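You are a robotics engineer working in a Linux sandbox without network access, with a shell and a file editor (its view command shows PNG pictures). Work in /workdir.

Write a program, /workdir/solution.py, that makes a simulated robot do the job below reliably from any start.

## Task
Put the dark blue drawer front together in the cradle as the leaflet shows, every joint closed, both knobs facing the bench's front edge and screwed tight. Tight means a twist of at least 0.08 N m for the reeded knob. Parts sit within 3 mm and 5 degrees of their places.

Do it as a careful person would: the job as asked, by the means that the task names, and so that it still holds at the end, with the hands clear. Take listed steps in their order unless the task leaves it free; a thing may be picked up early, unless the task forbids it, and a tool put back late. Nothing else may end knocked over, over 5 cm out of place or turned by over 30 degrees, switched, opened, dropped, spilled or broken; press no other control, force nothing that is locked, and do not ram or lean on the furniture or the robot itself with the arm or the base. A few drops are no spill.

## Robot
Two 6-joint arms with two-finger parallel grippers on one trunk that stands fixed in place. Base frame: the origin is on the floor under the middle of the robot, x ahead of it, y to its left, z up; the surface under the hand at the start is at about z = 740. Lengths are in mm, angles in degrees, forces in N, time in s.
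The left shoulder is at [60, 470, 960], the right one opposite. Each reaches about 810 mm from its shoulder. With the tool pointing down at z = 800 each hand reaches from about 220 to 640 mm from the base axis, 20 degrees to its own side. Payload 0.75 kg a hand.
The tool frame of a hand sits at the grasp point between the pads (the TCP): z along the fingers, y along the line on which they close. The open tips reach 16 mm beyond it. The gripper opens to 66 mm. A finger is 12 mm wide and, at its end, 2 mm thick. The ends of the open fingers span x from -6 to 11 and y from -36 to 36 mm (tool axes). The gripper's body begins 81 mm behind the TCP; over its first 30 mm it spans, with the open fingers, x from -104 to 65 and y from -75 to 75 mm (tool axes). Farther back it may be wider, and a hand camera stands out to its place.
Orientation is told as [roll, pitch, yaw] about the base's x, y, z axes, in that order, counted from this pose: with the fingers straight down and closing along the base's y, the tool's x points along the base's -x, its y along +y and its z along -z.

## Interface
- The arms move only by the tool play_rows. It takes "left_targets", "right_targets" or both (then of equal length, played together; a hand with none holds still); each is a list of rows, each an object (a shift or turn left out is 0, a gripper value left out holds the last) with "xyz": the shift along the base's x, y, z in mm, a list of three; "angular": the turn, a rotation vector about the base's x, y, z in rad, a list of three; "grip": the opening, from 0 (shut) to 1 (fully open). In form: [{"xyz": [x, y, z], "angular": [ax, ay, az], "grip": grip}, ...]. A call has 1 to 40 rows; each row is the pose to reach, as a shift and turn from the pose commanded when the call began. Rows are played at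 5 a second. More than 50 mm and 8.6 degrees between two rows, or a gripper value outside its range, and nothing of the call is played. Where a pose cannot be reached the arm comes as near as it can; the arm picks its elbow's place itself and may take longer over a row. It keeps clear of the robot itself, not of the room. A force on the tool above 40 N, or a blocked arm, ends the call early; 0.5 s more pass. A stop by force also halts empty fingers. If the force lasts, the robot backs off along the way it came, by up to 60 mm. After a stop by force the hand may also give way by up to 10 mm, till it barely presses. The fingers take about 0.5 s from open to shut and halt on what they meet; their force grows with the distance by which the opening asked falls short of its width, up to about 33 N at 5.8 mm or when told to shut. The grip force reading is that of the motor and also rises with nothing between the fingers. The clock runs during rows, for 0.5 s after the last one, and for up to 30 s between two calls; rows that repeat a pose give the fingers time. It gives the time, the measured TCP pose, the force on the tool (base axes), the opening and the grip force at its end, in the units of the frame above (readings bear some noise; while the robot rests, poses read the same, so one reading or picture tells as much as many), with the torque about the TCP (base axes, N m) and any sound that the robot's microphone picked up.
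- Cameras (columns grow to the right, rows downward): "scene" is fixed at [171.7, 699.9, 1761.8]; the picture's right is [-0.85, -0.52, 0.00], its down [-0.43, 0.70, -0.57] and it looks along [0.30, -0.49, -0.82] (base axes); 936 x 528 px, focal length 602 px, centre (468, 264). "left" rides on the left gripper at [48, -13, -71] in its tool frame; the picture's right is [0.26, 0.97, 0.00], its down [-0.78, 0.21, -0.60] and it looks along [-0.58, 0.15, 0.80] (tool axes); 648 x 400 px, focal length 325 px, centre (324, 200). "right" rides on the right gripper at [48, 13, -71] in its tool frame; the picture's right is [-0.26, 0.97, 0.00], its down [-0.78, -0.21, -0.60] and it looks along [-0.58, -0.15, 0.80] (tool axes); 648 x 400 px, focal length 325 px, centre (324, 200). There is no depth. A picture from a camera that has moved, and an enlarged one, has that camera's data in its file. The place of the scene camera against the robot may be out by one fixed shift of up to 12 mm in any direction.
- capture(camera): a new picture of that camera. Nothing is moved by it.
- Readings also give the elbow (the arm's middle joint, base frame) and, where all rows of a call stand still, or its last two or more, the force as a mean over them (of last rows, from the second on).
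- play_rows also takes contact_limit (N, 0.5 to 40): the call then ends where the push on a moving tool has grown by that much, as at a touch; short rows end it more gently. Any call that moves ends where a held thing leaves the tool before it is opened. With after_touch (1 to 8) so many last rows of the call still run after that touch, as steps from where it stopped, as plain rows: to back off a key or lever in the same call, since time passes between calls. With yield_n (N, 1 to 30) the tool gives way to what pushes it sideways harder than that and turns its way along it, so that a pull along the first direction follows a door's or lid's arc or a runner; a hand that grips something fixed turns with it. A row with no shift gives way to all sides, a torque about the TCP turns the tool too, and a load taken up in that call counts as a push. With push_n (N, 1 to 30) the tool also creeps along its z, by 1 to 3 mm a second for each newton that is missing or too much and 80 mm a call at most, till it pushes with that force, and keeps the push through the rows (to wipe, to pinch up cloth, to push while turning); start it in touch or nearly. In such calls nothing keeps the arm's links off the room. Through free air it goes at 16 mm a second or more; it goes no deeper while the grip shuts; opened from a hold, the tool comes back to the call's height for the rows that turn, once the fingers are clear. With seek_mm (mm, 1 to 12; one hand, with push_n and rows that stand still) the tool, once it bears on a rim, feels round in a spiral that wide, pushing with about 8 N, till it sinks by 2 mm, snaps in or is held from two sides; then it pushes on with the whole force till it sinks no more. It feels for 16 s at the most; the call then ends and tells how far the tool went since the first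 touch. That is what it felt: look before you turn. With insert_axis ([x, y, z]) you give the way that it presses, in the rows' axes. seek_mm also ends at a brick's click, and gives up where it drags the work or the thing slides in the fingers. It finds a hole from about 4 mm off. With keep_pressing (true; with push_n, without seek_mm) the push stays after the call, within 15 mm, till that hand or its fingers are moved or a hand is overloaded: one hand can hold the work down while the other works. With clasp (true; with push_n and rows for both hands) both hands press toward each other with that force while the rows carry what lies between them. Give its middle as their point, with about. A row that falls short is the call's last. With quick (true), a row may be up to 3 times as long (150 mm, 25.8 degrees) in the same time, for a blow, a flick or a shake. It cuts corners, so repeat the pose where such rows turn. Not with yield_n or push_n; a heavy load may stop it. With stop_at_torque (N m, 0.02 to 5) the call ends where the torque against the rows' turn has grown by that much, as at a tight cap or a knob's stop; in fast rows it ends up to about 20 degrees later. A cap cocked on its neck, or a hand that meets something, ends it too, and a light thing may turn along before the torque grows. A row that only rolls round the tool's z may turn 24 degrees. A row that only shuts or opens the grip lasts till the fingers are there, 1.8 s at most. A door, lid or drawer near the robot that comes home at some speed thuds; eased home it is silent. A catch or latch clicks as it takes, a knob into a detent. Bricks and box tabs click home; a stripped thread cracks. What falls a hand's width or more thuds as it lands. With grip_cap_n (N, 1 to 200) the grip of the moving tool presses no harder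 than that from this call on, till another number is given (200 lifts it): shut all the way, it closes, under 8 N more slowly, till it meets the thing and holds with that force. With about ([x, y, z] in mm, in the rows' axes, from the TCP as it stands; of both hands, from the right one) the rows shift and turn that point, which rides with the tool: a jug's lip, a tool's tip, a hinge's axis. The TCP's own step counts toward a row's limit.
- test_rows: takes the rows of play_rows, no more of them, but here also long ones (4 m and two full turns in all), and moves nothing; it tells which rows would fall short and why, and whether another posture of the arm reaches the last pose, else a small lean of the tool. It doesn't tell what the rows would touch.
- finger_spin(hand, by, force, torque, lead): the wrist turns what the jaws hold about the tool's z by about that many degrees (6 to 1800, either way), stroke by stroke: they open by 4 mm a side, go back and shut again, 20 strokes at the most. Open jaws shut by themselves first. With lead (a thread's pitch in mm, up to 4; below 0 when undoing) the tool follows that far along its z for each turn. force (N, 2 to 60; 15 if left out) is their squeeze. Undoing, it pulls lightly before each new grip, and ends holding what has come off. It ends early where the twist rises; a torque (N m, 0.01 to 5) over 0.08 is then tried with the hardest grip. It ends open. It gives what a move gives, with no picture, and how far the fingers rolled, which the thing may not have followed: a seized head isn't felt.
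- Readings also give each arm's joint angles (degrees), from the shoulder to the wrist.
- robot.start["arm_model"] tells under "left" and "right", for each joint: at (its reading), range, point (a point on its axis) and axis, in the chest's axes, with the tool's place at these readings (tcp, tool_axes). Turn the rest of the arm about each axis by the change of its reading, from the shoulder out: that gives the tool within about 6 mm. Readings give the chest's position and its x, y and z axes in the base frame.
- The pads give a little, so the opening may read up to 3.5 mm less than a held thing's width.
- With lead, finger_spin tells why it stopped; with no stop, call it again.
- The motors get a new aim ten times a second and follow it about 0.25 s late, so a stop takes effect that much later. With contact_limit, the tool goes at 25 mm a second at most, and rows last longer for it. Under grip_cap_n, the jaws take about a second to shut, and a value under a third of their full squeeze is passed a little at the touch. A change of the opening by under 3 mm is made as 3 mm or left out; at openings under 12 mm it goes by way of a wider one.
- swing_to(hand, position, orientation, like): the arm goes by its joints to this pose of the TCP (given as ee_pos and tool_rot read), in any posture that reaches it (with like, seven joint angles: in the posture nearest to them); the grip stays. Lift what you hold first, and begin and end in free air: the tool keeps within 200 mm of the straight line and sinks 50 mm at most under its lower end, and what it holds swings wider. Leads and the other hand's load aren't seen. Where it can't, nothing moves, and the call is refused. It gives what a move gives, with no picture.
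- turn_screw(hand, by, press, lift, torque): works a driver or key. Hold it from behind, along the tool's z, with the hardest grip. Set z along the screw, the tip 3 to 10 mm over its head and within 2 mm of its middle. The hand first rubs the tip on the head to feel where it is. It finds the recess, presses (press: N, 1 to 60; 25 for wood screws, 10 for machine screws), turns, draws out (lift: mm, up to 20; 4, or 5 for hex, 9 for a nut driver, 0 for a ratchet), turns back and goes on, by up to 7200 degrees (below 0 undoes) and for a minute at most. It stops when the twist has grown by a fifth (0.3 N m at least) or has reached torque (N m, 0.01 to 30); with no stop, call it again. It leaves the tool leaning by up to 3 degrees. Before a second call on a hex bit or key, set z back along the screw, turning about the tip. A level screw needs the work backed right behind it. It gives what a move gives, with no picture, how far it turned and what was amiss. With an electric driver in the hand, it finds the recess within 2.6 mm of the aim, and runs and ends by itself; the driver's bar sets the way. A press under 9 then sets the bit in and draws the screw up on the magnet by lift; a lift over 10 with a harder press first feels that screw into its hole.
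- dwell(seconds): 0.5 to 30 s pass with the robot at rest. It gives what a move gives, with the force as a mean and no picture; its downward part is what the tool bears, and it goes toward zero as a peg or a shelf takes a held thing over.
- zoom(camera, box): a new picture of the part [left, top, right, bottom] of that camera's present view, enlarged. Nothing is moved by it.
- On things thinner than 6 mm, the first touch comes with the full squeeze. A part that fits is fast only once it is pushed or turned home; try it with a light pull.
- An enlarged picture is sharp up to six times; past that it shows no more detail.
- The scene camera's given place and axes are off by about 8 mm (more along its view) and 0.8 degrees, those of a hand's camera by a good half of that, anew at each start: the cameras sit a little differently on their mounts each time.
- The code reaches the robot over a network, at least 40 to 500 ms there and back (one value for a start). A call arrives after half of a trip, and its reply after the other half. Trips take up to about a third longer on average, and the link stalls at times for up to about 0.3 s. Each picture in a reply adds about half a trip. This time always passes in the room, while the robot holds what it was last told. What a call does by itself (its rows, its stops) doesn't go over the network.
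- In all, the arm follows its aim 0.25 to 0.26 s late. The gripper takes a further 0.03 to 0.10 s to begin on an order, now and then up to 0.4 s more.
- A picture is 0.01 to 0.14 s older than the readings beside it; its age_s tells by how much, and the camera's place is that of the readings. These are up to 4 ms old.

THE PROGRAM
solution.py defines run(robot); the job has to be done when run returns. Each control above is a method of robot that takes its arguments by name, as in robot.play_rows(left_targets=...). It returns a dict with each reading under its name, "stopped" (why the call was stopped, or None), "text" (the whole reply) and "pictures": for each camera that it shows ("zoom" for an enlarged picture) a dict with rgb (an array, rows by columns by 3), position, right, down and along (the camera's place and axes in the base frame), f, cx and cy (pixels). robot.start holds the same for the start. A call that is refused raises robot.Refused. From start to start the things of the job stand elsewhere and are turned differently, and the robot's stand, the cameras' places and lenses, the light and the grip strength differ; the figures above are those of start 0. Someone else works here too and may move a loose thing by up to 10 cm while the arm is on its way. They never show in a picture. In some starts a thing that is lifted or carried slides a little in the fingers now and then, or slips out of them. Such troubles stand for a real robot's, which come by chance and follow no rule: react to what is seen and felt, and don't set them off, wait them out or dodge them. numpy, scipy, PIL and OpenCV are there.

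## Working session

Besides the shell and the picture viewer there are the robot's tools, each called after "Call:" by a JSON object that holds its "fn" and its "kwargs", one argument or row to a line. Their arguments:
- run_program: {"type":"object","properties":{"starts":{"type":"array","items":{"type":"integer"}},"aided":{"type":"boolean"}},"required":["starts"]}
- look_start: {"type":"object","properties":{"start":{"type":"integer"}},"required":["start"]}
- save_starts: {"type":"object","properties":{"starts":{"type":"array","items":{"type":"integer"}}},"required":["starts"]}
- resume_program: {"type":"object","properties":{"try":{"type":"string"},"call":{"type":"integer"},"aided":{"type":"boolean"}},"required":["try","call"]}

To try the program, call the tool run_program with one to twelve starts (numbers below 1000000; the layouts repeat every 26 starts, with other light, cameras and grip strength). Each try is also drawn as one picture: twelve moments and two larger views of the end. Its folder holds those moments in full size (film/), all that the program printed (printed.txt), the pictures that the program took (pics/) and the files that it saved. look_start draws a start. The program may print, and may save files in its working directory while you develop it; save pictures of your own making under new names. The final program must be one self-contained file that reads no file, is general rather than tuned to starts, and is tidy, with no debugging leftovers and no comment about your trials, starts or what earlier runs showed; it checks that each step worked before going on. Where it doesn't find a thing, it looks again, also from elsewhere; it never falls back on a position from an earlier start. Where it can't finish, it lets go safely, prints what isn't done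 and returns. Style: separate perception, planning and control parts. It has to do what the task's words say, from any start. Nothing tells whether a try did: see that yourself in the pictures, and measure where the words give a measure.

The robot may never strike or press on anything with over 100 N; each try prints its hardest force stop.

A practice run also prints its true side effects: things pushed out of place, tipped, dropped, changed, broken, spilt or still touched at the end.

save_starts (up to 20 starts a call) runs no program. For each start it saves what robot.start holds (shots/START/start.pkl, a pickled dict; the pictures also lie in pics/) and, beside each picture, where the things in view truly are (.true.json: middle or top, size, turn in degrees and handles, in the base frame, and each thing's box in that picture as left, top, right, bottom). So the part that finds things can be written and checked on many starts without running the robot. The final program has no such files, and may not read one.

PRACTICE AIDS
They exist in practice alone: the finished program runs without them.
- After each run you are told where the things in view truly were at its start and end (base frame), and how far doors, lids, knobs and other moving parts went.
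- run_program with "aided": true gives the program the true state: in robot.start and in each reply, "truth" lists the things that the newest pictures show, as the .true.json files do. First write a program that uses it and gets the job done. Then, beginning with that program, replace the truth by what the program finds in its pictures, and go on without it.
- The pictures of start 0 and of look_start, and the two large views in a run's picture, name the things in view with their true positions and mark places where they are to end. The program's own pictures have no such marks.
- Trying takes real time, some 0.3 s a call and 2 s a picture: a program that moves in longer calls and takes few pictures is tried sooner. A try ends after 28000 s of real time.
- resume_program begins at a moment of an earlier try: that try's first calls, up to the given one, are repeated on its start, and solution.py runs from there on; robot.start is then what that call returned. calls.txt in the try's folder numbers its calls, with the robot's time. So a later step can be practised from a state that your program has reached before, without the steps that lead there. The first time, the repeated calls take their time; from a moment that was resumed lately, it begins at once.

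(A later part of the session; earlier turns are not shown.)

```bash
cd /workdir; cat dev/e_search.py dev/f_scene.py
```

```text
# ======================================================================================
# Perception: finding things anywhere on the bench
# ======================================================================================


def silhouette(picture, camera, placed):
    """A mask of the pixels that some (pose, shape) pairs cover."""
    mask = np.zeros(picture.size[::-1], np.uint8)
    for T, shape in placed:
        for solid in shape.solids:
            points = apply(inverse(camera) @ T, solid.points)
            a, b = points[solid.edges[:, 0]], points[solid.edges[:, 1]]
            cut = (a[:, 2] < 20) != (b[:, 2] < 20)
            share = (20 - a[cut, 2:]) / (b[cut, 2:] - a[cut, 2:])
            points = np.vstack([points[points[:, 2] >= 20], a[cut] + share * (b[cut] - a[cut])])
            if len(points) > 2:
                pixels = np.clip(picture.pixels(np.eye(4), points)[0], -30000, 30000).astype(np.int32)
                cv2.fillConvexPoly(mask, cv2.convexHull(pixels), 1)
    return mask


class BenchMap:
    """Some pictures laid over the bench: at a chosen height, where it shows paint, wood, brass or paper."""

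    CELL = 3.0
    XS, YS = np.arange(BENCH_FRONT - 30, 830, CELL), np.arange(-780, 820, CELL)

    def __init__(self, sights):
        """Each sight is a picture, its camera's pose and the mask of what hides the bench in it."""
        self.layers, self.maps = [], {}
        grid = self._grid(BENCH_Z)[15::6, ::6]
        for picture, camera, hidden in sights:
            free = 1 - cv2.dilate(hidden, np.ones((7, 7), np.uint8))
            pixels, depth = picture.pixels(camera, grid)
            pixels = pixels[picture.shows(pixels) & (depth > 0)].astype(int)
            pixels = pixels[free[pixels[:, 1], pixels[:, 0]] > 0]
            if len(pixels) > 5:
                colours = self._colours(picture.channels, picture.channels[pixels[:, 1], pixels[:, 0]])
                self.layers.append((picture, camera, colours * free[..., None]))

    @staticmethod
    def _colours(channels, samples):
        bench = np.median(samples[samples[:, 0] >= np.median(samples[:, 0])], axis=0)
        light = channels[..., 0] / bench[0]
        warmth = channels[..., 1] / (channels[..., 0] + 0.02) - bench[1] / (bench[0] + 0.02)
        green = channels[..., 2] / (channels[..., 0] + 0.02) - bench[2] / (bench[0] + 0.02)
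        paint = np.clip((-warmth - 0.1) / 0.1, 0, 1) * (light < 0.8) * (green < 0.15)
        wood = np.clip((warmth - 0.12) / 0.1, 0, 1) * (light > 0.35)
        brass = np.clip((warmth - 0.55) / 0.2, 0, 1) * (light > 0.1)
        paper = np.clip((-warmth - 0.05) / 0.03, 0, 1)
        return np.dstack([paint, wood * (1 - brass), brass, paper, np.ones_like(light)]).astype(np.float32)

    def _grid(self, height):
        return np.stack([*np.meshgrid(self.XS, self.YS, indexing="ij"), np.full((len(self.XS), len(self.YS)), height)], -1)

    def at(self, height):
        """Maps of the four colours from -1 (not there) through 0 (unseen) to 1."""
        if height not in self.maps:
            grid, total = self._grid(height), 0
            for picture, camera, colours in self.layers:
                pixels, depth = picture.pixels(camera, grid)
                steepness = (camera[2, 3] - height) / np.linalg.norm(grid - camera[:3, 3], axis=-1)
                weight = (depth > 0) * np.maximum(steepness, 0) ** 4 * np.minimum(picture.f / np.abs(depth), 1)
                total = total + weight[..., None] * cv2.remap(colours, pixels.astype(np.float32), None, cv2.INTER_LINEAR)
            total = total + np.zeros((*grid.shape[:2], 5))
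            self.maps[height] = ((2 * total[..., :4] - total[..., 4:]) / (total[..., 4:] + 0.003)).astype(np.float32)
        return self.maps[height]

    def bare(self):
        """Where the bench was seen with nothing on it or near."""
        return cv2.erode((self.at(BENCH_Z + 10)[..., :3].max(-1) < -0.3).astype(np.uint8), np.ones((5, 5), np.uint8))

    def leaflet(self, middle):
        """The points of the bench that the leaflet covers or hides."""
        grid = self._grid(BENCH_Z)
        paper = (self.at(BENCH_Z)[..., 3] > 0.2) & (np.abs(grid[..., 1] - middle) < 720) & (grid[..., 0] > 400)
        paper = cv2.morphologyEx(paper.astype(np.uint8), cv2.MORPH_OPEN, np.ones((7, 7), np.uint8))
        return grid[paper > 0]

    def match(self, pattern, count):
        """The best few (score, pose) pairs of a pattern."""
        values = self.at(pattern.height)[..., pattern.colour]
        rows, columns = np.nonzero(cv2.erode(values, np.ones((3, 3))) > 0.3)
        if not len(rows):
            return []
        border = pattern.reach // 2
        top, left = max(rows.min() - border, 0), max(columns.min() - border, 0)
        values = values[top:rows.max() + border + 1, left:columns.max() + border + 1]
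        scores = np.array([cv2.filter2D(values, -1, kernel, borderType=cv2.BORDER_CONSTANT)
                           for kernel in pattern.kernels])
        best, turn, found = scores.max(0), scores.argmax(0), []
        for _ in range(count):
            i, j = np.unravel_index(best.argmax(), best.shape)
            place = pose(rot_z(pattern.turns[turn[i, j]]), (self.XS[top + i], self.YS[left + j], BENCH_Z))
            found.append((best[i, j], place @ pattern.rest))
            cv2.circle(best, (int(j), int(i)), int(pattern.apart / self.CELL), -1.0, -1)
        return found


class Pattern:
    """What a thing shows from above when it rests in some way: patches of its colour, and a rim without."""

    def __init__(self, kind, attitude, lift, height, colour, patches, turns, apart, least=0.4):
        self.kind, self.colour, self.apart, self.least = kind, colour, apart, least
        self.rest, self.height, self.turns = pose(attitude, lift * EZ), BENCH_Z + height, np.array(turns) * DEG
        self.reach = int(max(np.hypot(abs(x) + a / 2 + 12, abs(y) + b / 2 + 12) for x, y, a, b in patches) / BenchMap.CELL)
        ticks = np.arange(-self.reach, self.reach + 1) * BenchMap.CELL
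        xs, ys = np.meshgrid(ticks, ticks, indexing="ij")
        self.kernels = [self._kernel(xs * np.cos(t) + ys * np.sin(t), ys * np.cos(t) - xs * np.sin(t), patches)
                        for t in self.turns]

    @staticmethod
    def _kernel(xs, ys, patches):
        def area(x, y, a, b):
            cover = (np.clip((a / 2 - np.abs(xs - x)) / BenchMap.CELL + 0.5, 0, 1)
                     * np.clip((b / 2 - np.abs(ys - y)) / BenchMap.CELL + 0.5, 0, 1))
            return cover / cover.sum()

        kernel = 0
        for x, y, a, b in patches:
            rim = sum(area(x + s * (a / 2 + 6), y, 8, b) + area(x, y + s * (b / 2 + 6), a, 8) for s in (-1, 1))
            kernel = kernel + (area(x, y, a - 2, b - 2) / 2 - rim / 8) / len(patches)
        return kernel.astype(np.float32)


FACE_UP = rot_y(np.pi / 2)
PATTERNS = {
    "cradle": [Pattern(CRADLE, np.eye(3), 0, 34, 1,
                       [(0, s * 190, 60, 20) for s in (-1, 1)]
                       + [(t * 20.5, s * 125, 20, 70) for s in (-1, 1) for t in (-1, 1)], range(-40, 41, 2), 100, 0.15)],
    "rail": [Pattern(RAIL, np.eye(3), 22.5, 45, 0, [(0, 0, 20, 360)], range(-90, 90, 2), 25),
             Pattern(RAIL, FACE_UP, 10, 20, 0, [(0, 0, 45, 360)], range(-90, 90, 2), 40)],
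    "panel": [Pattern(PANEL, FACE_UP, 10, 14, 0, [(0, 0, 118, 130)], range(-90, 90, 4), 80)],
    "upright": [Pattern(MUNTIN, FACE_UP, 10, 20, 0, [(0, 0, 100, 45)], range(-90, 90, 5), 40),
                Pattern(MUNTIN, rot_x(np.pi / 2), 22.5, 45, 0, [(0, 0, 20, 100)], range(-90, 90, 5), 25)],
    "knob": [Pattern(KNOB, FACE_UP, 0, 20, 2, [(0, 0, 26, 26)], (0, 45), 25)],
}


# ======================================================================================
# Perception: the scene as it is known
# ======================================================================================


class Thing:
    """A thing of the job. It lies loose, is held by a hand, or is placed in the cradle."""

    def __init__(self, name, family, kind):
        self.name, self.family, self.kind, self.frame = name, family, kind, Frame(name)
        self.holder, self.grasp, self.attitude, self.placed = None, None, None, False
        self.grooves, self.identified = {}, family not in ("rail", "upright")


class Scene:
    """The things, the arms' true postures and the cameras' true places."""

    NUMBERS = {"rail": 2, "panel": 2, "upright": 3, "cradle": 1, "knob": 2}
    SCENE_CAMERA = spread(0.8, (10, 10, 16))

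    def __init__(self, start):
        self.belief, self.things = Belief(), []
        self.names, self.balances = itertools.count(), {}
        self.tools, self.opening, self.q = {}, {}, {}
        for hand in SIDE:
            self.belief.put(hand, np.zeros(13), ToolFrame.ERRORS)
            self.belief.put(hand + " play", np.zeros(6), ToolFrame.PLAY)
            self.belief.put(hand + " camera", nominal_mount(hand), spread(0.4, (2.8, 2.8, 4.5)))
            self.tools[hand] = ToolFrame(hand, hand + " play", joint_angles(hand, tool_reading(start, hand)), 0)
        self.belief.put("scene camera", camera_reading(start["pictures"]["scene"]), self.SCENE_CAMERA)

    def read(self, q, opening):
        """Takes in the arms' readings."""
        self.opening = dict(opening)
        for hand, tool in self.tools.items():
            travel = np.abs(q[hand] - tool.q)
            if travel.max() > 0.2 * DEG:
                self.belief.fade(tool.play, np.exp(-travel / (8 * DEG) - travel.max()), ToolFrame.PLAY)
                self.belief.loosen(hand, 0.02 * np.sqrt(min(travel.max(), 1)) * ToolFrame.ERRORS)
            tool.q, tool.torques = q[hand], Posture(hand, q[hand]).weight_torques(*self.load(hand))

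    @property
    def cradle(self):
        return next((thing for thing in self.things if thing.kind is CRADLE), None)

    def held(self, hand):
        return next((thing for thing in self.things if thing.holder == hand), None)

    def load(self, hand):
        thing = self.held(hand)
        return (thing.kind.mass, self.belief.values[thing.name][:3, 3]) if thing else (0.0, np.zeros(3))

    def pose(self, thing):
        return self.belief.pose(thing.frame)

    def tool(self, hand):
        return self.belief.pose(self.tools[hand])

    def camera(self, name):
        return Frame(name + " camera", self.tools.get(name))

    def readings_for(self, hand, tool):
        """The joint readings at which the tool truly has this pose; None if it is out of reach."""
        q = joint_angles(hand, shifted(tool, -self.belief.values[hand][10:]))
        if q is None:
            return None
        return q - self.tools[hand].slack(self.belief.values, Posture(hand, q).weight_torques(*self.load(hand)))

    def loose(self, family=None):
        return [t for t in self.things if not (t.placed or t.holder) and family in (None, t.family)]

    def missing(self):
        return [family for family, number in self.NUMBERS.items()
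                if sum(thing.family == family for thing in self.things) < number]

    def add(self, family, kind, T, sigma):
        thing = Thing(f"{family} {next(self.names)}", family, kind)
        self.belief.put(thing.name, T, sigma)
        self.things.append(thing)
        return thing

    def remove(self, thing):
        self.things.remove(thing)
        self.belief.drop(thing.name)

    def attach(self, thing, parent, T, sigma):
        thing.frame.parent = parent
        self.belief.put(thing.name, T, sigma)

    def hold(self, hand, thing, grasp):
        """Notes that a hand has shut on a thing, which squares it and centres it between the pads."""
        T = self.belief.relative(thing.frame, self.tools[hand])[0]
        closing, spot = T[:3, :3] @ grasp.tool[:3, 1], apply(T, grasp.tool[:3, 3])
        if thing.kind is KNOB or grasp.width < 6:
            closing, spot = unit(EY - T[1, 0] * T[:3, 0]), apply(T, grasp.tool[0, 3] * EX)
        square = rotation(cross(closing, EY))
        T = pose(square @ T[:3, :3], square @ (T[:3, 3] - spot) + spot * (1, 0, 1))
        if not thing.holder:
            thing.attitude = self.pose(thing)[:3, :3]
        thing.holder, thing.grasp, thing.placed = hand, grasp, False
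        self.attach(thing, self.tools[hand], T, spread((1.2, 1.5, 1.2), (1.5, 0.8, 1.5), T[:3, :3].T))

    def let_go(self, thing):
        """Notes that a thing now rests on the bench."""
        thing.holder = thing.grasp = None
        self.attach(thing, None, self.pose(thing), spread(1, 1.2))

    def seat(self, thing, base, offset):
        """Notes that a thing now sits in its joint on another, though perhaps not quite home."""
        thing.holder, thing.grasp, thing.placed = None, None, True
        self.attach(thing, base.frame, offset, spread(0.6, (0.5, 0.7, 2.5)))

    def sway(self):
        """Notes that the front may have leant over a little in its cradle."""
        for thing in self.things:
            if thing.placed and thing.frame.parent is self.cradle.frame:
                self.belief.loosen(thing.name, 1.5 * DEG * np.c_[[0, 1, 0, 8, 0, 0]])

    # Views

    def robot_bodies(self, tools):
        bodies = []
        for hand, tool in tools.items():
            posture = Posture(hand, tool.q)
            bodies += [(Fixed(pose(None, side * self.opening[hand] / 2 * EY), tool), shape)
                       for side, shape in FINGERS.items()]
            bodies += [(tool, HAND_BODY), (Fixed(posture.fore_frame), FOREARM_BODY),
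                       (Fixed(posture.upper_frame), UPPER_ARM_BODY)]
        return bodies + [(None, ROBOT_BASE), (None, BENCH_TOP)]

    def view(self, camera, raw, zoomed=False, lasting=False):
        """A view of a new picture. A lasting one stays valid when the arms have moved on."""
        picture = Picture(raw, self.balances.get(camera) if zoomed else None)
        self.balances[camera] = picture.balance
        tools = self.tools
        if lasting:
            tools = {hand: ToolFrame(hand, tool.play, tool.q, tool.torques) for hand, tool in tools.items()}
            if camera in tools:
                tools[camera].play = f"past play {next(self.names)}"
                self.belief.put(tools[camera].play, np.zeros(6), ToolFrame.PLAY)
        return View(picture, Frame(camera + " camera", tools.get(camera)), self.robot_bodies(tools))

    def forget_views(self):
        for name in [name for name in self.belief.values if name.startswith("past play")]:
            self.belief.drop(name)

    def bodies(self):
        return [(thing.frame, thing.kind.shape) for thing in self.things]

    def fit(self, views, things, sweep=True):
        bodies = self.bodies()
        return Fit(self.belief, [view.with_bodies(bodies) for view in views], [t.frame for t in things]).run(sweep)

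    def place_camera(self, hand, view):
        """Finds where a hand's camera truly sits, from the fingers that it sees."""
        fingers = [frame for frame, shape in view.bodies
                   if shape in FINGERS.values() and frame.parent is view.camera.parent]
        name = hand + " camera"
        for scale in (1.0, 0.3):
            self.belief.put(name, self.belief.values[name], scale * spread(0.4, (2.8, 2.8, 4.5)))
            fit = Fit(self.belief, [view], fingers, 12).run()
            fit.accept()
        self.belief.loosen(name, spread(0.1, 0.3))
        return min(fit.support(finger)[0] for finger in fingers) > 0.5

    def track(self, views, watched):
        """Takes in some views; returns those of the watched things that they don't show where they should be."""
        rest = [thing for thing in self.things if thing not in watched]
        fit = self.fit(views, rest)
        found, expected = sum(fit.counts.values(), np.zeros(2))
        if found >= 0.5 * expected:
            fit.accept()
            for thing in self.loose():
                if thing in rest and fit.support(thing.frame)[0] < 0.25 and 20 < fit.support(thing.frame)[1] < found:
                    self.remove(thing)
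        return [thing for thing in watched if not self._follow(views, thing)]

    def _follow(self, views, thing):
        """Finds a thing again that may have slid a little, or else by more."""
        best = (0.55, False, self.belief.state())
        before = best[2]
        for turn, shift, handicap in ((0.4, 0.4, 0), (5, 5, 0.12)):
            self.belief.restore(before)
            if thing.holder:
                sigma = spread((0.3 * turn, turn, 0.3 * turn), (shift, 0.2 * shift, shift),
                               self.belief.values[thing.name][:3, :3].T)
            else:
                sigma = spread((0.4 * turn, 0.4 * turn, turn), shift, self.pose(thing)[:3, :3].T)
            self.belief.loosen(thing.name, sigma)
            fit = self.fit(views, [thing])
            share, count = fit.support(thing.frame)
            if count <= 8:
                share = 0.86 * bool(thing.holder or thing.placed)
            if share - handicap > best[0]:
                fit.accept()
                best = (share - handicap, True, self.belief.state())
            if best[0] > 0.85:
                break
        self.belief.restore(best[2])
        return best[1]

    # Telling parts apart

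    @staticmethod
    def narrow_face(thing, side):
        """A narrow long face of a rail or upright: its normal and a grid of points across and along it."""
        normal, along = (side * EZ, 130 * EY) if thing.family == "rail" else (side * EY, 40 * EZ)
        return normal, 22.5 * normal + np.arange(-8, 9)[:, None, None] * EX + np.linspace(-1, 1, 15)[:, None] * along

    def read_grooves(self, view, thing):
        """Notes for each narrow face that the view shows well whether it has the dark stripe of a groove."""
        T, camera = self.pose(thing), self.belief.pose(view.camera)
        placed = [(self.belief.pose(frame), shape) for frame, shape in self.bodies() + view.bodies]
        for side in (-1, 1):
            normal, points = self.narrow_face(thing, side)
            pixels, depth = view.picture.pixels(camera, apply(T, points))
            lips = pixels[[0, -1]].reshape(-1, 2)
            met = first_hits(camera[:3, 3], view.picture.rays(camera, lips), placed)[0]
            shown = ((np.abs(met - depth[[0, -1]].ravel()) < 2) & view.picture.shows(lips, 2)).reshape(2, -1).all(0)
            sight = apply(inverse(T), camera[:3, 3]) - points[8]
            shown &= (np.abs(sight[:, 0]) < 1.6 * sight @ normal) & (np.linalg.norm(pixels[0] - pixels[-1], axis=1) > 11)
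            if shown.sum() >= 4:
                profile = view.picture.read(pixels[:, shown])[..., 0].mean(1)
                dip = min(profile[k] / min(profile[1:k].max(), profile[k + 1:-1].max()) for k in range(4, 13))
                thing.grooves.setdefault(side, []).append(dip)

    def grooved(self, thing, side):
        """Whether a narrow face has a groove; None if that isn't known."""
        dip = np.median(thing.grooves.get(side, [0.6]))
        return None if 0.5 < dip < 0.7 else bool(dip < 0.6)

    def identify(self):
        """Settles each rail's and upright's kind and which way round it lies; returns the faces still to be seen."""
        unseen = []
        for thing in self.loose("rail") + self.loose("upright"):
            faces = {side: self.grooved(thing, side) for side in (-1, 1)}
            kinds = [t.kind for t in self.things if t.family == "upright" and t is not thing and t.identified]
            one_groove = thing.family == "rail" or MUNTIN in kinds or False in faces.values()
            if thing.identified:
                continue
            if thing.family == "upright" and (all(faces.values()) or kinds.count(STILE) == 2):
                thing.kind, thing.identified = MUNTIN, True
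            elif one_groove and faces[-1] != faces[1]:
                thing.kind, thing.identified = RAIL if thing.family == "rail" else STILE, True
                if faces[-1] or faces[1] is False:
                    self.belief.turn(thing.name, HALF_TURN_X)
            else:
                unseen += [(thing, side) for side in (-1, 1) if faces[side] is None or faces[-1] is faces[1] is False]
                continue
            return self.identify()
        return unseen

    # Finding things

    def bench_map(self, views):
        sights = []
        for view in views:
            camera = self.belief.pose(view.camera)
            placed = [(self.belief.pose(frame), shape) for frame, shape in view.bodies + self.bodies()
                      if shape is not BENCH_TOP and shape is not CRADLE.shape]
            sights.append((view.picture, camera, silhouette(view.picture, camera, placed)))
        return BenchMap(sights)

    def relax(self, share):
        """Forgets a share of what is known of the cameras and of where things are."""
        for hand in SIDE:
            self.belief.loosen(hand, share * ToolFrame.ERRORS)
        self.belief.loosen("scene camera", share * self.SCENE_CAMERA)
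        for thing in self.things:
            if thing.frame.parent is None:
                self.belief.loosen(thing.name, share * self._rest_doubt(thing.family, self.pose(thing), 5, 12))

    def align(self, view):
        """Corrects a camera's pose by the things known so far; False if it shows too little of them."""
        fit = self.fit([view], self.things)
        found, expected = sum(fit.counts.values(), np.zeros(2))
        if found < max(0.65 * expected, 25):
            return False
        fit.accept()
        self.relax(0.1)
        return True

    def survey(self, views):
        """Finds what is missing, taking in each view as soon as known things tie it to the others."""
        tied, rest = [], list(views)
        while rest:
            fresh = [view for view in rest if self.align(view)] if self.things else rest[:1]
            if not fresh:
                break
            tied, rest = tied + fresh, [view for view in rest if view not in fresh]
            self._refit(tied)
            self.discover(tied if self.things else fresh)
        self._refit(tied)
        self.discover(tied)
        return tied

    def _refit(self, views):
        """Fits everything anew to some views, and forgets the loose things that they don't bear out."""
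        if self.things:
            self.relax(0.5)
            fit = self.fit(views, self.things, False)
            fit.accept()
            for thing in self.loose():
                share, count = fit.support(thing.frame)
                if share < 0.7 and count > 8:
                    self.remove(thing)

    def discover(self, views):
        """Looks for all missing things in some views, the large ones first."""
        for family in self.missing():
            while family in self.missing():
                bench = self.bench_map(views)
                matches = sorted(((score, T, pattern.kind) for pattern in PATTERNS[family]
                                  for score, T in bench.match(pattern, 3) if score > pattern.least),
                                 key=lambda match: -match[0])
                best = (0.65, None)
                for _, T, kind in matches:
                    for turn in (0, np.pi / 2) if kind is PANEL else (0,):
                        trial = self._try(views, family, kind, pose(rot_z(turn) @ T[:3, :3], T[:3, 3]))
                        best = max(best, trial, key=lambda b: b[0])
                    if best[0] > 0.9:
                        break
                if best[1] is None:
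                    break
                self._adopt(views[0].camera, family, *best[1:])

    @staticmethod
    def _rest_doubt(family, T, turn, shift):
        tilt, up = {"panel": (5, 6), "cradle": (0.02, 0.05)}.get(family, (0.5, 0.5))
        return spread((tilt, tilt, turn), (shift, shift, up), T[:3, :3].T)

    def _try(self, views, family, kind, T):
        """How well a thing fits the views when it lies about like this: a score, its kind, pose and doubt."""
        before = self.belief.state()
        self.belief.cov *= 0.02
        thing = self.add(family, kind, T, self._rest_doubt(family, T, 2.5, 3.5))
        fit = self.fit(views, [thing]).run(False)
        fit.accept()
        share, count = fit.support(thing.frame)
        T, doubt = self.pose(thing), np.linalg.cholesky(self.belief.doubt(thing.frame))
        self.things.remove(thing)
        self.belief.restore(before)
        return (kind is CRADLE or not self._occupied(kind, T)) * share * count / (count + 2), kind, T, doubt

    def _adopt(self, camera, family, kind, T, doubt):
        """Takes in a new thing, whose pose is known as that camera sees it."""
        thing = self.add(family, kind, T, self._rest_doubt(family, T, 15, 80))
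        thing.placed = kind is CRADLE
        self.belief.observe(thing.frame, camera, inverse(self.belief.pose(camera)) @ T,
                            np.c_[2 * doubt, spread((3, 3, 0), (0, 0, 30), T[:3, :3].T)])
        self._lay_flat(thing)

    def _occupied(self, kind, T):
        points = apply(T, kind.blocks[0][0] + 0.5 * (kind.probes - kind.blocks[0][0]))
        return any(np.any(np.all(np.abs(apply(inverse(self.pose(thing)), points) - centre) < half, axis=1))
                   for thing in self.things if thing.kind is not CRADLE for centre, half in thing.kind.blocks[:1])

    def _lay_flat(self, thing):
        """Takes a part that lies nearly flat on the bench to lie exactly so."""
        T = self.pose(thing)
        up = np.round(T[2, :3])
        if T[2, :3] @ up > np.cos(1.5 * DEG) and np.abs(up).sum() == 1:
            flat = pose(rotation(cross(T[:3, :3] @ up, EZ)) @ T[:3, :3], T[:3, 3])
            height = apply(flat, thing.kind.probes)[:, 2].min() - BENCH_Z
            if abs(height) < 2.5:
                self.belief.observe(thing.frame, None, shifted(flat, -height * EZ),
                                    spread((0.2, 0.2, 40), (50, 50, 0.3), T[:3, :3].T))
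```

```bash
cd /workdir; cat dev/g_plan.py
```

```text
# ======================================================================================
# Planning: keeping clear of things
# ======================================================================================

USUAL_LOW = np.array([-160, -95, 30, -163, 18, -165]) * DEG
USUAL_HIGH = np.array([160, 62, 165, 163, 108, 165]) * DEG
AT_WORK, IN_TRANSIT = np.array([7.0, 0.4, -1.0, 0.0]), np.array([25.0, 18.0, 15.0, 55.0])
RANDOM = np.random.default_rng(0)


def strain(q):
    """A cost that grows from 0 to 1 for each joint that nears an end of its usual range."""
    return (np.clip(1 - np.minimum(q - USUAL_LOW, USUAL_HIGH - q) / (22 * DEG), 0, 1) ** 2).sum()


def block_distances(points, blocks):
    """The distance of each point from the nearest of some blocks (axes, centres and half sizes)."""
    axes, centres, halves = blocks
    beyond = np.abs((points - centres[:, None]) @ axes) - halves[:, None]
    outside = np.maximum(beyond, 0)
    return (np.sqrt(np.einsum("bpk,bpk->bp", outside, outside)) + np.minimum(beyond.max(2), 0)).min(0)


def stacked(placed):
    """The blocks of some (pose, blocks) pairs as three arrays."""
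    rows = [(T[:3, :3], apply(T, centre), half) for T, blocks in placed for centre, half in blocks]
    return [np.array(column) for column in zip(*rows)]


class Arm:
    """An arm at true joint angles q, with its opening and the kind of thing that it holds at `hold`."""

    LINKS = np.array([(1 - t, t, 0) for t in (0.4, 0.6, 0.8, 1)] + [(0, 1 - t, t) for t in (0.17, 0.33, 0.5, 0.67, 0.83)])
    LINK_RADIUS = 48.0

    def __init__(self, hand, q, shift, opening, kind=None, hold=None):
        self.hand, self.q, self.shift, self.opening, self.kind, self.hold = hand, q, shift, opening, kind, hold
        self.posture = Posture(hand, q)
        self.tool = shifted(self.posture.tool, shift)

    def at(self, q):
        return Arm(self.hand, q, self.shift, self.opening, self.kind, self.hold)

    def reaching(self, tool, slack=0.0):
        """The arm with its tool at this pose, or None if that is out of its usual range."""
        q = joint_angles(self.hand, shifted(tool, -self.shift))
        if q is None or (q < USUAL_LOW - slack).any() or (q > USUAL_HIGH + slack).any():
            return None
        return self.at(q)

    def holding(self, opening, kind=None, hold=None):
        return Arm(self.hand, self.q, self.shift, opening, kind, hold)

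    def balls(self):
        """Centres and radii that cover the links, the hand, the fingers and the load, and where these start."""
        joints = np.array([self.posture.shoulder, self.posture.elbow, self.posture.wrist]) + self.shift
        spheres = HAND_SPHERES[self.hand]
        local = [spheres[:, :3]] + [probes + side * self.opening / 2 * EY for side, probes in FINGER_PROBES.items()]
        centres = np.vstack([self.LINKS @ joints, apply(self.tool, np.vstack(local))])
        starts = [0, len(self.LINKS) + len(spheres), len(centres)]
        centres = np.vstack([centres, apply(self.tool @ self.hold, self.kind.probes) if self.kind else [1e4 * EZ]])
        radii = np.zeros(len(centres))
        radii[:starts[1]] = np.r_[np.full(len(self.LINKS), self.LINK_RADIUS), spheres[:, 3]]
        return centres, radii, starts

    def from_itself(self):
        """How far the hand's outer parts and the load are from the arm's own links."""
        centres, radii, starts = self.balls
        links, outer = len(self.LINKS), np.r_[starts[1] - 4:starts[1], starts[2]:len(centres)]
        return (cdist(centres[outer], centres[:links - 1]).min(1) - radii[outer]).min() - self.LINK_RADIUS

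    def from_arm(self, arm):
        """The distance of each of this arm's balls from another arm and its load."""
        centres, radii, starts = arm.balls
        distances = (cdist(self.balls[0], centres[:starts[2]]) - np.maximum(radii[:starts[2]], 4)).min(1)
        distances[:self.balls[2][1]] -= 6
        if arm.kind:
            distances = np.minimum(distances, block_distances(self.balls[0], stacked([(arm.tool @ arm.hold, arm.kind.blocks)])))
        return distances


class Workspace:
    """What the arms must keep clear of: the bench, the things, each other and whatever stands behind the things."""

    YS = np.arange(-1000.0, 1001, 20)
    FIXED = [PLATFORM, (np.array([BENCH_FRONT + 500, 0, BENCH_Z - 50]), np.array([500, 1500, 50]))]
    LEVERS = np.array([750, 750, 550, 330, 350, 200])

    def __init__(self, things, arms, back, middle):
        """things maps each thing that isn't held to its pose; back is the x of the free space's end for each y."""
        self.things, self.arms, self.back, self.middle = things, arms, back, middle
        self.blocks = stacked([(np.eye(4), self.FIXED)] + [(T, thing.kind.blocks) for thing, T in things.items()])

    def with_thing(self, thing, T=None):
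        """The same with a thing put elsewhere, or taken away."""
        things = {t: P for t, P in {**self.things, thing: T}.items() if P is not None}
        return Workspace(things, self.arms, self.back, self.middle)

    def with_arms(self, *arms):
        return Workspace(self.things, arms, self.back, self.middle)

    def clearance(self, arm):
        """The free distance round an arm's body, its fingers and its load, and how far over the bench the load is."""
        centres, radii, starts = arm.balls
        x, y, z = centres.T
        free = np.minimum(block_distances(centres, self.blocks), 760 - np.abs(y - self.middle))
        free = np.minimum(free, np.maximum(0.9 * (np.interp(y, self.YS, self.back) - x) + 0.45 * (z - BENCH_Z), z - 1030))
        for near in self.arms:
            if near.hand != arm.hand:
                free = np.minimum(free, arm.from_arm(near))
        clear = np.minimum.reduceat(free - radii, starts)
        clear[0] = min(clear[0], arm.from_itself() + 10)
        return np.r_[clear, x[starts[2]:].mean() - BENCH_FRONT if arm.kind else np.inf]

    def along(self, arm, tools, need, slack=0.0):
        """The arm at each of some tool poses and its least clearance; None if one is out of reach or too tight."""
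        arms = []
        for tool in tools:
            arms.append(arm.reaching(tool, slack))
            if arms[-1] is None or np.abs(arms[-1].q - arms[0].q).max() > 2:
                return None
        least = np.full(4, np.inf)
        for step in arms:
            least = np.minimum(least, self.clearance(step))
            if (least < need).any():
                return None
        return arms, least

    def stroke(self, arm):
        """The angles of the last joint between which the hand can roll freely, in the clockwise order."""
        ends = []
        for step in np.array([-1, 1]) * SIDE[arm.hand] * 6 * DEG:
            q = arm.q
            while abs(q[5] + step) < 168 * DEG and self.clearance(arm.at(q + step * np.eye(6)[5]))[0] > AT_WORK[0] + 3:
                q = q + step * np.eye(6)[5]
            ends.append(q[5])
        return ends

    def _share_free(self, arm, start, end, need):
        """The share of a straight move of the joints that is free."""
        length, done, safe = np.abs(end - start) @ self.LEVERS + 1e-6, 0.0, 0.0
        while True:
            spare = (self.clearance(arm.at(start + done * (end - start))) - need).min()
            if spare < 0:
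                return safe
            if done == 1:
                return 1.0
            safe, done = done, min(1.0, done + max(1.5 * spare, 20) / length)

    def route(self, arm, goal):
        """Joint angles that lead the arm to the goal by free straight moves, or None."""
        need = np.minimum(IN_TRANSIT, np.minimum(self.clearance(arm), self.clearance(arm.at(goal))) - 2)
        if self._share_free(arm, arm.q, goal, need) == 1:
            return [goal]
        trees = [[[arm.q]], [[goal]]]
        for count in range(600):
            width = min(0.15 + count / 150, 1) * np.array([0.6, 0.6, 0.6, 1.2, 0.7, 1.5])
            target = arm.q + RANDOM.random() * (goal - arm.q) + width * (RANDOM.normal(size=6) - (0, 0.6, 0.3, 0, 0, 0))
            target, paths = np.clip(target, USUAL_LOW, USUAL_HIGH), {}
            for k in (count % 2, 1 - count % 2):
                path = min(trees[k], key=lambda nodes: np.abs(nodes[-1] - target) @ self.LEVERS)
                share = self._share_free(arm, path[-1], target, need)
                if share < 1:
                    share *= 0.8
                target = path[-1] + share * (target - path[-1])
                paths[k] = path + [target]
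                if share > 0.05:
                    trees[k].append(paths[k])
            if share == 1:
                return self._shortened(arm, paths[0] + paths[1][-2::-1], need)[1:]
        return None

    def _shortened(self, arm, path, need):
        for _ in range(4):
            k = 1
            while k < len(path) - 1:
                before, after = path[k - 1], path[k + 1]
                eased = (path[k] + (before + after) / 2) / 2
                if self._share_free(arm, before, after, need) == 1:
                    del path[k]
                    continue
                if self._share_free(arm, before, eased, need) == self._share_free(arm, eased, after, need) == 1:
                    path[k] = eased
                k += 1
        return path


# ======================================================================================
# Planning: grasps
# ======================================================================================


class Grasp:
    """A way to hold a part: the tool's pose in the part's axes, the way in, the part's width there and a cost."""

    def __init__(self, tool, into, width, cost):
        self.tool, self.hold, self.into, self.width, self.cost = tool, inverse(tool), into, width, cost
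        self.opening = min(width + 18, FULL_OPENING)

    def measured(self, hold):
        """The same grasp with the part where it truly sits in the hand."""
        return Grasp(inverse(hold), self.into, self.width, self.cost)

    def approach(self, T):
        """The tool's poses on a part at T, and on the way out from there; a level way out soon bends up."""
        way = -T[:3, :3] @ unit(self.into + self.tool[:3, 2])
        level = abs(way[2]) < 0.15 and self.width < 45
        return [shifted(T @ self.tool, by) for by in (0, 20 * way, 22 * way + 45 * EZ if level else 48 * way)]


def pinches(centre, into, closing, room, width, leans, cost=0.0, off_axis=3.5):
    """Grasps on a spot, with fingertips that go `room` beyond it, leaning about the line on which they close."""
    grasps = []
    for flip, lean in itertools.product((-1, 1), {sign * lean * DEG for lean in leans for sign in (-1, 1)}):
        R = rotation(lean * closing) @ axes_from(into, flip * closing)
        beyond = min((room - 5 * abs(np.sin(lean))) / np.cos(lean), 14)
        grasps.append(Grasp(pose(R, centre - R @ (off_axis, 0, 16 - beyond)), into, width, cost + 0.8 * lean ** 2))
    return grasps


def rail_grasps():
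    grasps = []
    for s, y in itertools.product((-1, 1), (0, -28, 28)):
        grasps += pinches(np.array([0, y, s * 9]), -s * EZ, EX, 13, 20, (0, 15, 30, 45), abs(y) / 50)
        grasps += pinches(y * EY, -s * EX, EZ, 7.5, 45, (0, 20, 35), abs(y) / 50)
    return grasps


def upright_grasps():
    grasps = []
    for s in (-1, 1):
        for z in (0, -18, 18):
            grasps += pinches(z * EZ, -s * EX, EY, 7.5, 45, (0, 15, 27, 40), abs(z) / 100)
        grasps += pinches(s * 30 * EZ, -s * EZ, EX, 12, 20, (0, 20, 40, 55, 70))
    return grasps


def panel_grasps():
    grasps = []
    for turn in np.arange(0, 180, 22.5) * DEG:
        grasps += pinches(-11.4 * EX, EX, rot_x(turn) @ EY, 6.4, 5, (0, 15, 28, 40))
    for s in (-1, 1):
        grasps += pinches(s * 43 * EZ, -s * EZ, EX, 12, 8, (0, 20, 35, 50))
    return grasps


def knob_grasps():
    return [grasp for turn in np.arange(0, 180, 30) * DEG
            for grasp in pinches(-22 * EX, EX, rot_x(turn) @ EY, 9, 30, (0, 20, 35), off_axis=0)]


GRASPS = {"rail": rail_grasps(), "upright": upright_grasps(), "panel": panel_grasps(), "knob": knob_grasps()}


# ======================================================================================
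# Planning: how a part gets to its place
# ======================================================================================


class Slot:
    """A place of the finished front: a pose on another slot's part, reached by going along `way`.

    Its entries are the distances from home at which the part goes into something.
    """

    def __init__(self, title, kind, base, offset, entries, way=-EZ):
        self.title, self.kind, self.base, self.offset, self.way = title, kind, base, offset, way
        self.entries, self.depth = entries, entries[0]
        self.family, self.thing = "upright" if kind in (STILE, MUNTIN) else kind.name, None
        self.staging = base and shifted(self.raised(self.depth + 12), (25 + 25 * way[0]) * EZ)

    def nominal(self, cradle):
        """The part's pose in the finished front, for a cradle at this pose."""
        return self.base.nominal(cradle) @ self.offset if self.base else cradle

    def leading_points(self):
        """The points of the part that enter first."""
        ahead = self.kind.probes @ (self.way @ self.offset[:3, :3])
        return self.kind.probes[ahead > ahead.max() - 1]

    def raised(self, lift):
        """The part's pose on its base when it is still so far from home."""
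        return shifted(self.offset, -lift * self.way)


def assembly():
    """The leaflet's steps, each a list of slots; the first slot is the cradle itself."""
    height = (RAIL_HEIGHT + UPRIGHT_HEIGHT) / 2
    cradle = Slot("cradle", CRADLE, None, None, [0])
    rail = Slot("bottom rail", RAIL, cradle, pose(None, (PLATE + RAIL_HEIGHT / 2) * EZ), [22])
    stiles = [Slot(hand + " stile", STILE, rail, pose(rot_z(np.pi * (s < 0)), (0, -s * STILE_Y, height)), [TENON])
              for hand, s in SIDE.items()]
    muntin = Slot("muntin", MUNTIN, rail, pose(None, height * EZ), [TENON])
    panels = [Slot(hand + " panel", PANEL, rail, pose(None, (0, -s * PANEL_Y, height)), [129, 109])
              for hand, s in SIDE.items()]
    top = Slot("top rail", RAIL, rail, shifted(HALF_TURN_X, 2 * height * EZ), [TENON])
    knobs = [Slot(hand + " knob", KNOB, panel, pose(None, -4 * EX), [STUD], EX) for hand, panel in zip(SIDE, panels)]
    return [[cradle], [rail], stiles, [muntin], panels, [top], knobs]


class Option:
    """A way to do something with one hand, and what it costs."""

    def __init__(self, cost, arm, grasp, **details):
        self.cost, self.arm, self.grasp = cost, arm, grasp
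        self.__dict__.update(details)


def cheapest(options):
    return min((option for option in options if option), key=lambda option: option.cost, default=None)


def effort(arms, clear):
    """The cost of some postures and of their least clearance."""
    return max(strain(arm.q) for arm in arms) + 1.5 * np.exp(-(clear[0] - AT_WORK[0]) / 12)


class Planner:
    """Chooses hands, grasps and meeting places for one part that is to go into one slot."""

    def __init__(self, space, thing, slot=None, base=None):
        self.space, self.arms = space.with_arms().with_thing(thing), {arm.hand: arm for arm in space.arms}
        self.thing, self.slot, self.base, self.grasps = thing, slot, base, GRASPS[thing.family]

    def pick(self, hand, grasp, T, slack=0.0):
        """Taking the part from where it rests at T."""
        arm, tools = self.arms[hand].holding(grasp.opening), grasp.approach(T)
        if not arm.reaching(tools[0], slack):
            return None
        going = self.space.with_thing(self.thing, T).along(arm, tools, AT_WORK, slack)
        lifting = going and self.space.along(arm.holding(grasp.width, self.thing.kind, grasp.hold),
                                             [shifted(tools[0], 45 * EZ)], AT_WORK, slack)
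        return lifting and Option(grasp.cost + effort(going[0] + lifting[0], going[1]), going[0][-1], grasp, pose=T)

    def put(self, hand, grasp, slack=0.0):
        """The best way to bring the part home in this grasp; `turn` is the symmetry that it uses."""
        slot, options = self.slot, []
        if slot.kind is KNOB and grasp.tool[0, 2] < np.cos(14 * DEG):
            return None
        arm = self.arms[hand].holding(grasp.width, slot.kind, grasp.hold)
        for turn in slot.kind.symmetries:
            tools = [self.base @ T @ turn @ grasp.tool
                     for T in (slot.offset, slot.raised(slot.depth / 2), slot.staging, slot.raised(slot.depth + 12))]
            if slot.kind is KNOB:
                tools += [tools[0] @ pose(rot_z(roll * DEG)) for roll in (45, 90)]
            going = self.space.along(arm, tools, AT_WORK - (0, 0, np.inf, 0), slack)
            home = self.base @ slot.offset @ turn
            leaving = going and self.space.with_thing(self.thing, home).along(
                arm.holding(grasp.opening), grasp.approach(home), AT_WORK, slack)
            if leaving:
                cost = effort(going[0] + leaving[0], np.minimum(going[1], leaving[1]))
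                options.append(Option(cost, going[0][2], grasp, turn=turn))
        return cheapest(options)

    def puts(self):
        options = [self.put(hand, grasp) for hand in SIDE for grasp in self.grasps] if self.slot else []
        return {(option.arm.hand, option.grasp): option for option in options if option}

    def picks(self, T):
        options = [self.pick(hand, grasp, T) for hand in SIDE for grasp in self.grasps]
        return sorted(filter(None, options), key=lambda option: option.cost)

    def direct(self, picks):
        """The best of some picks after which the same hand can put the part home."""
        return cheapest(Option(pick.cost + self.puts[key].cost, pick.arm, pick.grasp, pose=pick.pose)
                        for pick in picks if (key := (pick.arm.hand, pick.grasp)) in self.puts)

    def best_pick(self, T):
        """The pick that leads home best: directly, through the other hand, or else by way of the bench."""
        picks = self.picks(T)
        options = [self.direct(picks)]
        if not options[0] or options[0].cost > 2:
            for hand in SIDE:
                for pick in [pick for pick in picks if pick.arm.hand == hand][:8]:
                    meeting = self.handover(hand, pick.grasp, 150)
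                    if meeting:
                        options.append(Option(1.5 + pick.cost + meeting.cost, pick.arm, pick.grasp, pose=T))
        return cheapest(options) or cheapest(Option(pick.cost + 6, pick.arm, pick.grasp, pose=T) for pick in picks)

    def handover(self, hand, grasp, tries=700):
        """Where the part, held in this grasp, can pass to the other hand in a grasp that leads home."""
        takers = [put for (taker, _), put in self.puts.items() if taker != hand and put.grasp.width > 5
                  and self._compatible(hand, grasp, put.grasp)]
        takers = sorted(takers, key=lambda put: put.cost + put.grasp.cost)[:10]
        giver, taker, meetings = self.arms[hand].holding(grasp.width, self.thing.kind, grasp.hold), self.arms[other(hand)], []
        for _ in range(tries * bool(takers)):
            R = axes_from(RANDOM.normal((0.3, 0.7 * SIDE[hand], -0.5), 0.4), RANDOM.normal(size=3))
            T = pose(R @ grasp.hold[:3, :3], RANDOM.uniform((335, -110, 860), (470, 110, 1060)))
            first = giver.reaching(T @ grasp.tool)
            for put in takers if first else ():
                second = taker.reaching(T @ put.grasp.tool)
                if second:
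                    cost = put.cost + put.grasp.cost + strain(first.q) + strain(second.q) + (T[2, 3] - 860) / 400
                    meetings.append(Option(cost, first, put.grasp, pose=T))
        for meeting in sorted(meetings, key=lambda option: option.cost)[:60]:
            T, taking = meeting.pose, meeting.grasp
            if (self.space.clearance(meeting.arm) < IN_TRANSIT + 5).any():
                continue
            coming = self.space.with_arms(meeting.arm).along(taker.holding(taking.opening), taking.approach(T), AT_WORK + (3, 4, 0, 0))
            holder = coming and coming[0][0].holding(taking.width, self.thing.kind, taking.hold)
            if coming and self.space.with_arms(holder).along(giver.holding(grasp.opening), grasp.approach(T), AT_WORK):
                return meeting
        return None

    def _compatible(self, hand, grasp, taking):
        """Whether two hands can be on the part in these grasps at once."""
        def points(hand, grasp):
            tips = [probes + side * grasp.opening / 2 * EY for side, probes in FINGER_PROBES.items()]
            balls = np.vstack([HAND_SPHERES[hand] + (0, 0, 0, 7)] + [np.c_[tip, np.full(len(tip), 7)] for tip in tips])
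            return apply(grasp.tool, balls[:, :3]), balls[:, 3]

        (a, ra), (b, rb) = points(hand, grasp), points(other(hand), taking)
        return (cdist(a, b) - ra[:, None] - rb).min() > 3

    def resting_place(self, hand, grasp, attitude, is_bare):
        """Where to lay the part down, about in this attitude, so that it is out of the way and easy to take."""
        kind, options = self.thing.kind, []
        up = np.eye(3)[np.abs(attitude[2]).argmax()] * np.sign(attitude[2, np.abs(attitude[2]).argmax()])
        flat = rotation(cross(attitude @ up, EZ) / np.sinc(np.arccos(min(attitude[2] @ up, 1)) / np.pi)) @ attitude
        height = BENCH_Z - (kind.probes @ flat[2]).min()
        for _ in range(3000):
            place = RANDOM.uniform((BENCH_FRONT + 25, self.space.middle - 560, height), (640, self.space.middle + 560, height))
            T = pose(rot_z(RANDOM.uniform(-np.pi, np.pi)) @ flat, place)
            points = apply(T, kind.probes)
            others = [column[len(Workspace.FIXED):] for column in self.space.blocks]
            if not is_bare(points) or block_distances(points, others).min() < 22:
                continue
            down = self.pick(hand, grasp, T)
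            if down:
                onward = self.direct(self.picks(T)) if self.slot else cheapest(self.picks(T))
                options.append(Option(down.cost + (onward.cost if onward else 5), down.arm, grasp, pose=T))
                if len(options) >= 25 or sum(option.cost < 2 for option in options) >= 4:
                    break
        return cheapest(options)


def built(space, slots, cradle):
    """The workspace as it will be when some more slots are filled."""
    for slot in slots:
        if not slot.thing:
            space = space.with_thing(Thing(slot.title, slot.family, slot.kind), slot.nominal(cradle))
    return space


def shut_in(space, thing, slots, cradle):
    """Whether a loose part lies where some slots are, or would be hard to take once they are filled."""
    T = space.things[thing]
    places = stacked([(shifted(slot.nominal(cradle), lift * EZ), slot.kind.blocks) for slot in slots for lift in (0, 30)])
    if block_distances(apply(T, thing.kind.probes), places).min() < 8:
        return True
    later = cheapest(Planner(built(space, slots, cradle), thing).picks(T))
    if later and later.cost < 1.5:
        return False
    now = cheapest(Planner(space, thing).picks(T))
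    return bool(now) and (not later or later.cost > now.cost + 0.5)


def viewpoint(space, arm, mount, points, hidden, facing=None, across=None, nearest=130):
    """A posture from which the arm's camera sees some points.

    hidden(arm, eye) tells the share of them that is hidden. The camera stands within 50 degrees of the
    direction `facing`, and rather at a right angle to the direction `across`.
    """
    centre, options = points.mean(0), []
    aim = rot_x(-12 * DEG)
    for _ in range(2500):
        direction, distance = unit(RANDOM.normal(size=3)), nearest * RANDOM.uniform(1, 1.8) ** 2
        direction[2] = abs(direction[2])
        if facing is not None:
            direction = unit(facing + 0.75 * direction)
        camera = pose(axes_from(-direction, RANDOM.normal(size=3)) @ aim, centre + distance * direction)
        there = arm.reaching(camera @ inverse(mount))
        if there:
            cost = distance / 200 + strain(there.q) + np.abs(there.q - arm.q) @ Workspace.LEVERS / 2500
            cost += direction[2] ** 2 + (0 if across is None else 1.5 * (direction @ across) ** 2)
            options.append(Option(cost, there, None, eye=camera[:3, 3]))
    best = None
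    for option in sorted(options, key=lambda option: option.cost):
        if best and option.cost > best.cost:
            break
        if (space.clearance(option.arm) > IN_TRANSIT + 3).all():
            option.cost += 4 * hidden(option.arm, option.eye)
            best = cheapest([best, option])
    return best and best.arm


def free_depth(things, leaflet):
    """For each y of Workspace.YS: up to which x the bench is free, judged by the leaflet and by what lies before it."""
    def aside(points, margin):
        return np.maximum(np.abs(Workspace.YS[:, None] - points[:, 1]) - margin, 0)

    points = np.vstack([apply(T, thing.kind.probes) for thing, T in things.items()])
    used = np.maximum((points[:, 0] + 15 - 0.5 * aside(points, 60)).max(1), np.median(points[:, 0]) + 60)
    if len(leaflet) < 200:
        return used
    return np.clip((leaflet[:, 0] - 15 + 0.8 * aside(leaflet, 40)).min(1), used, 800)
```

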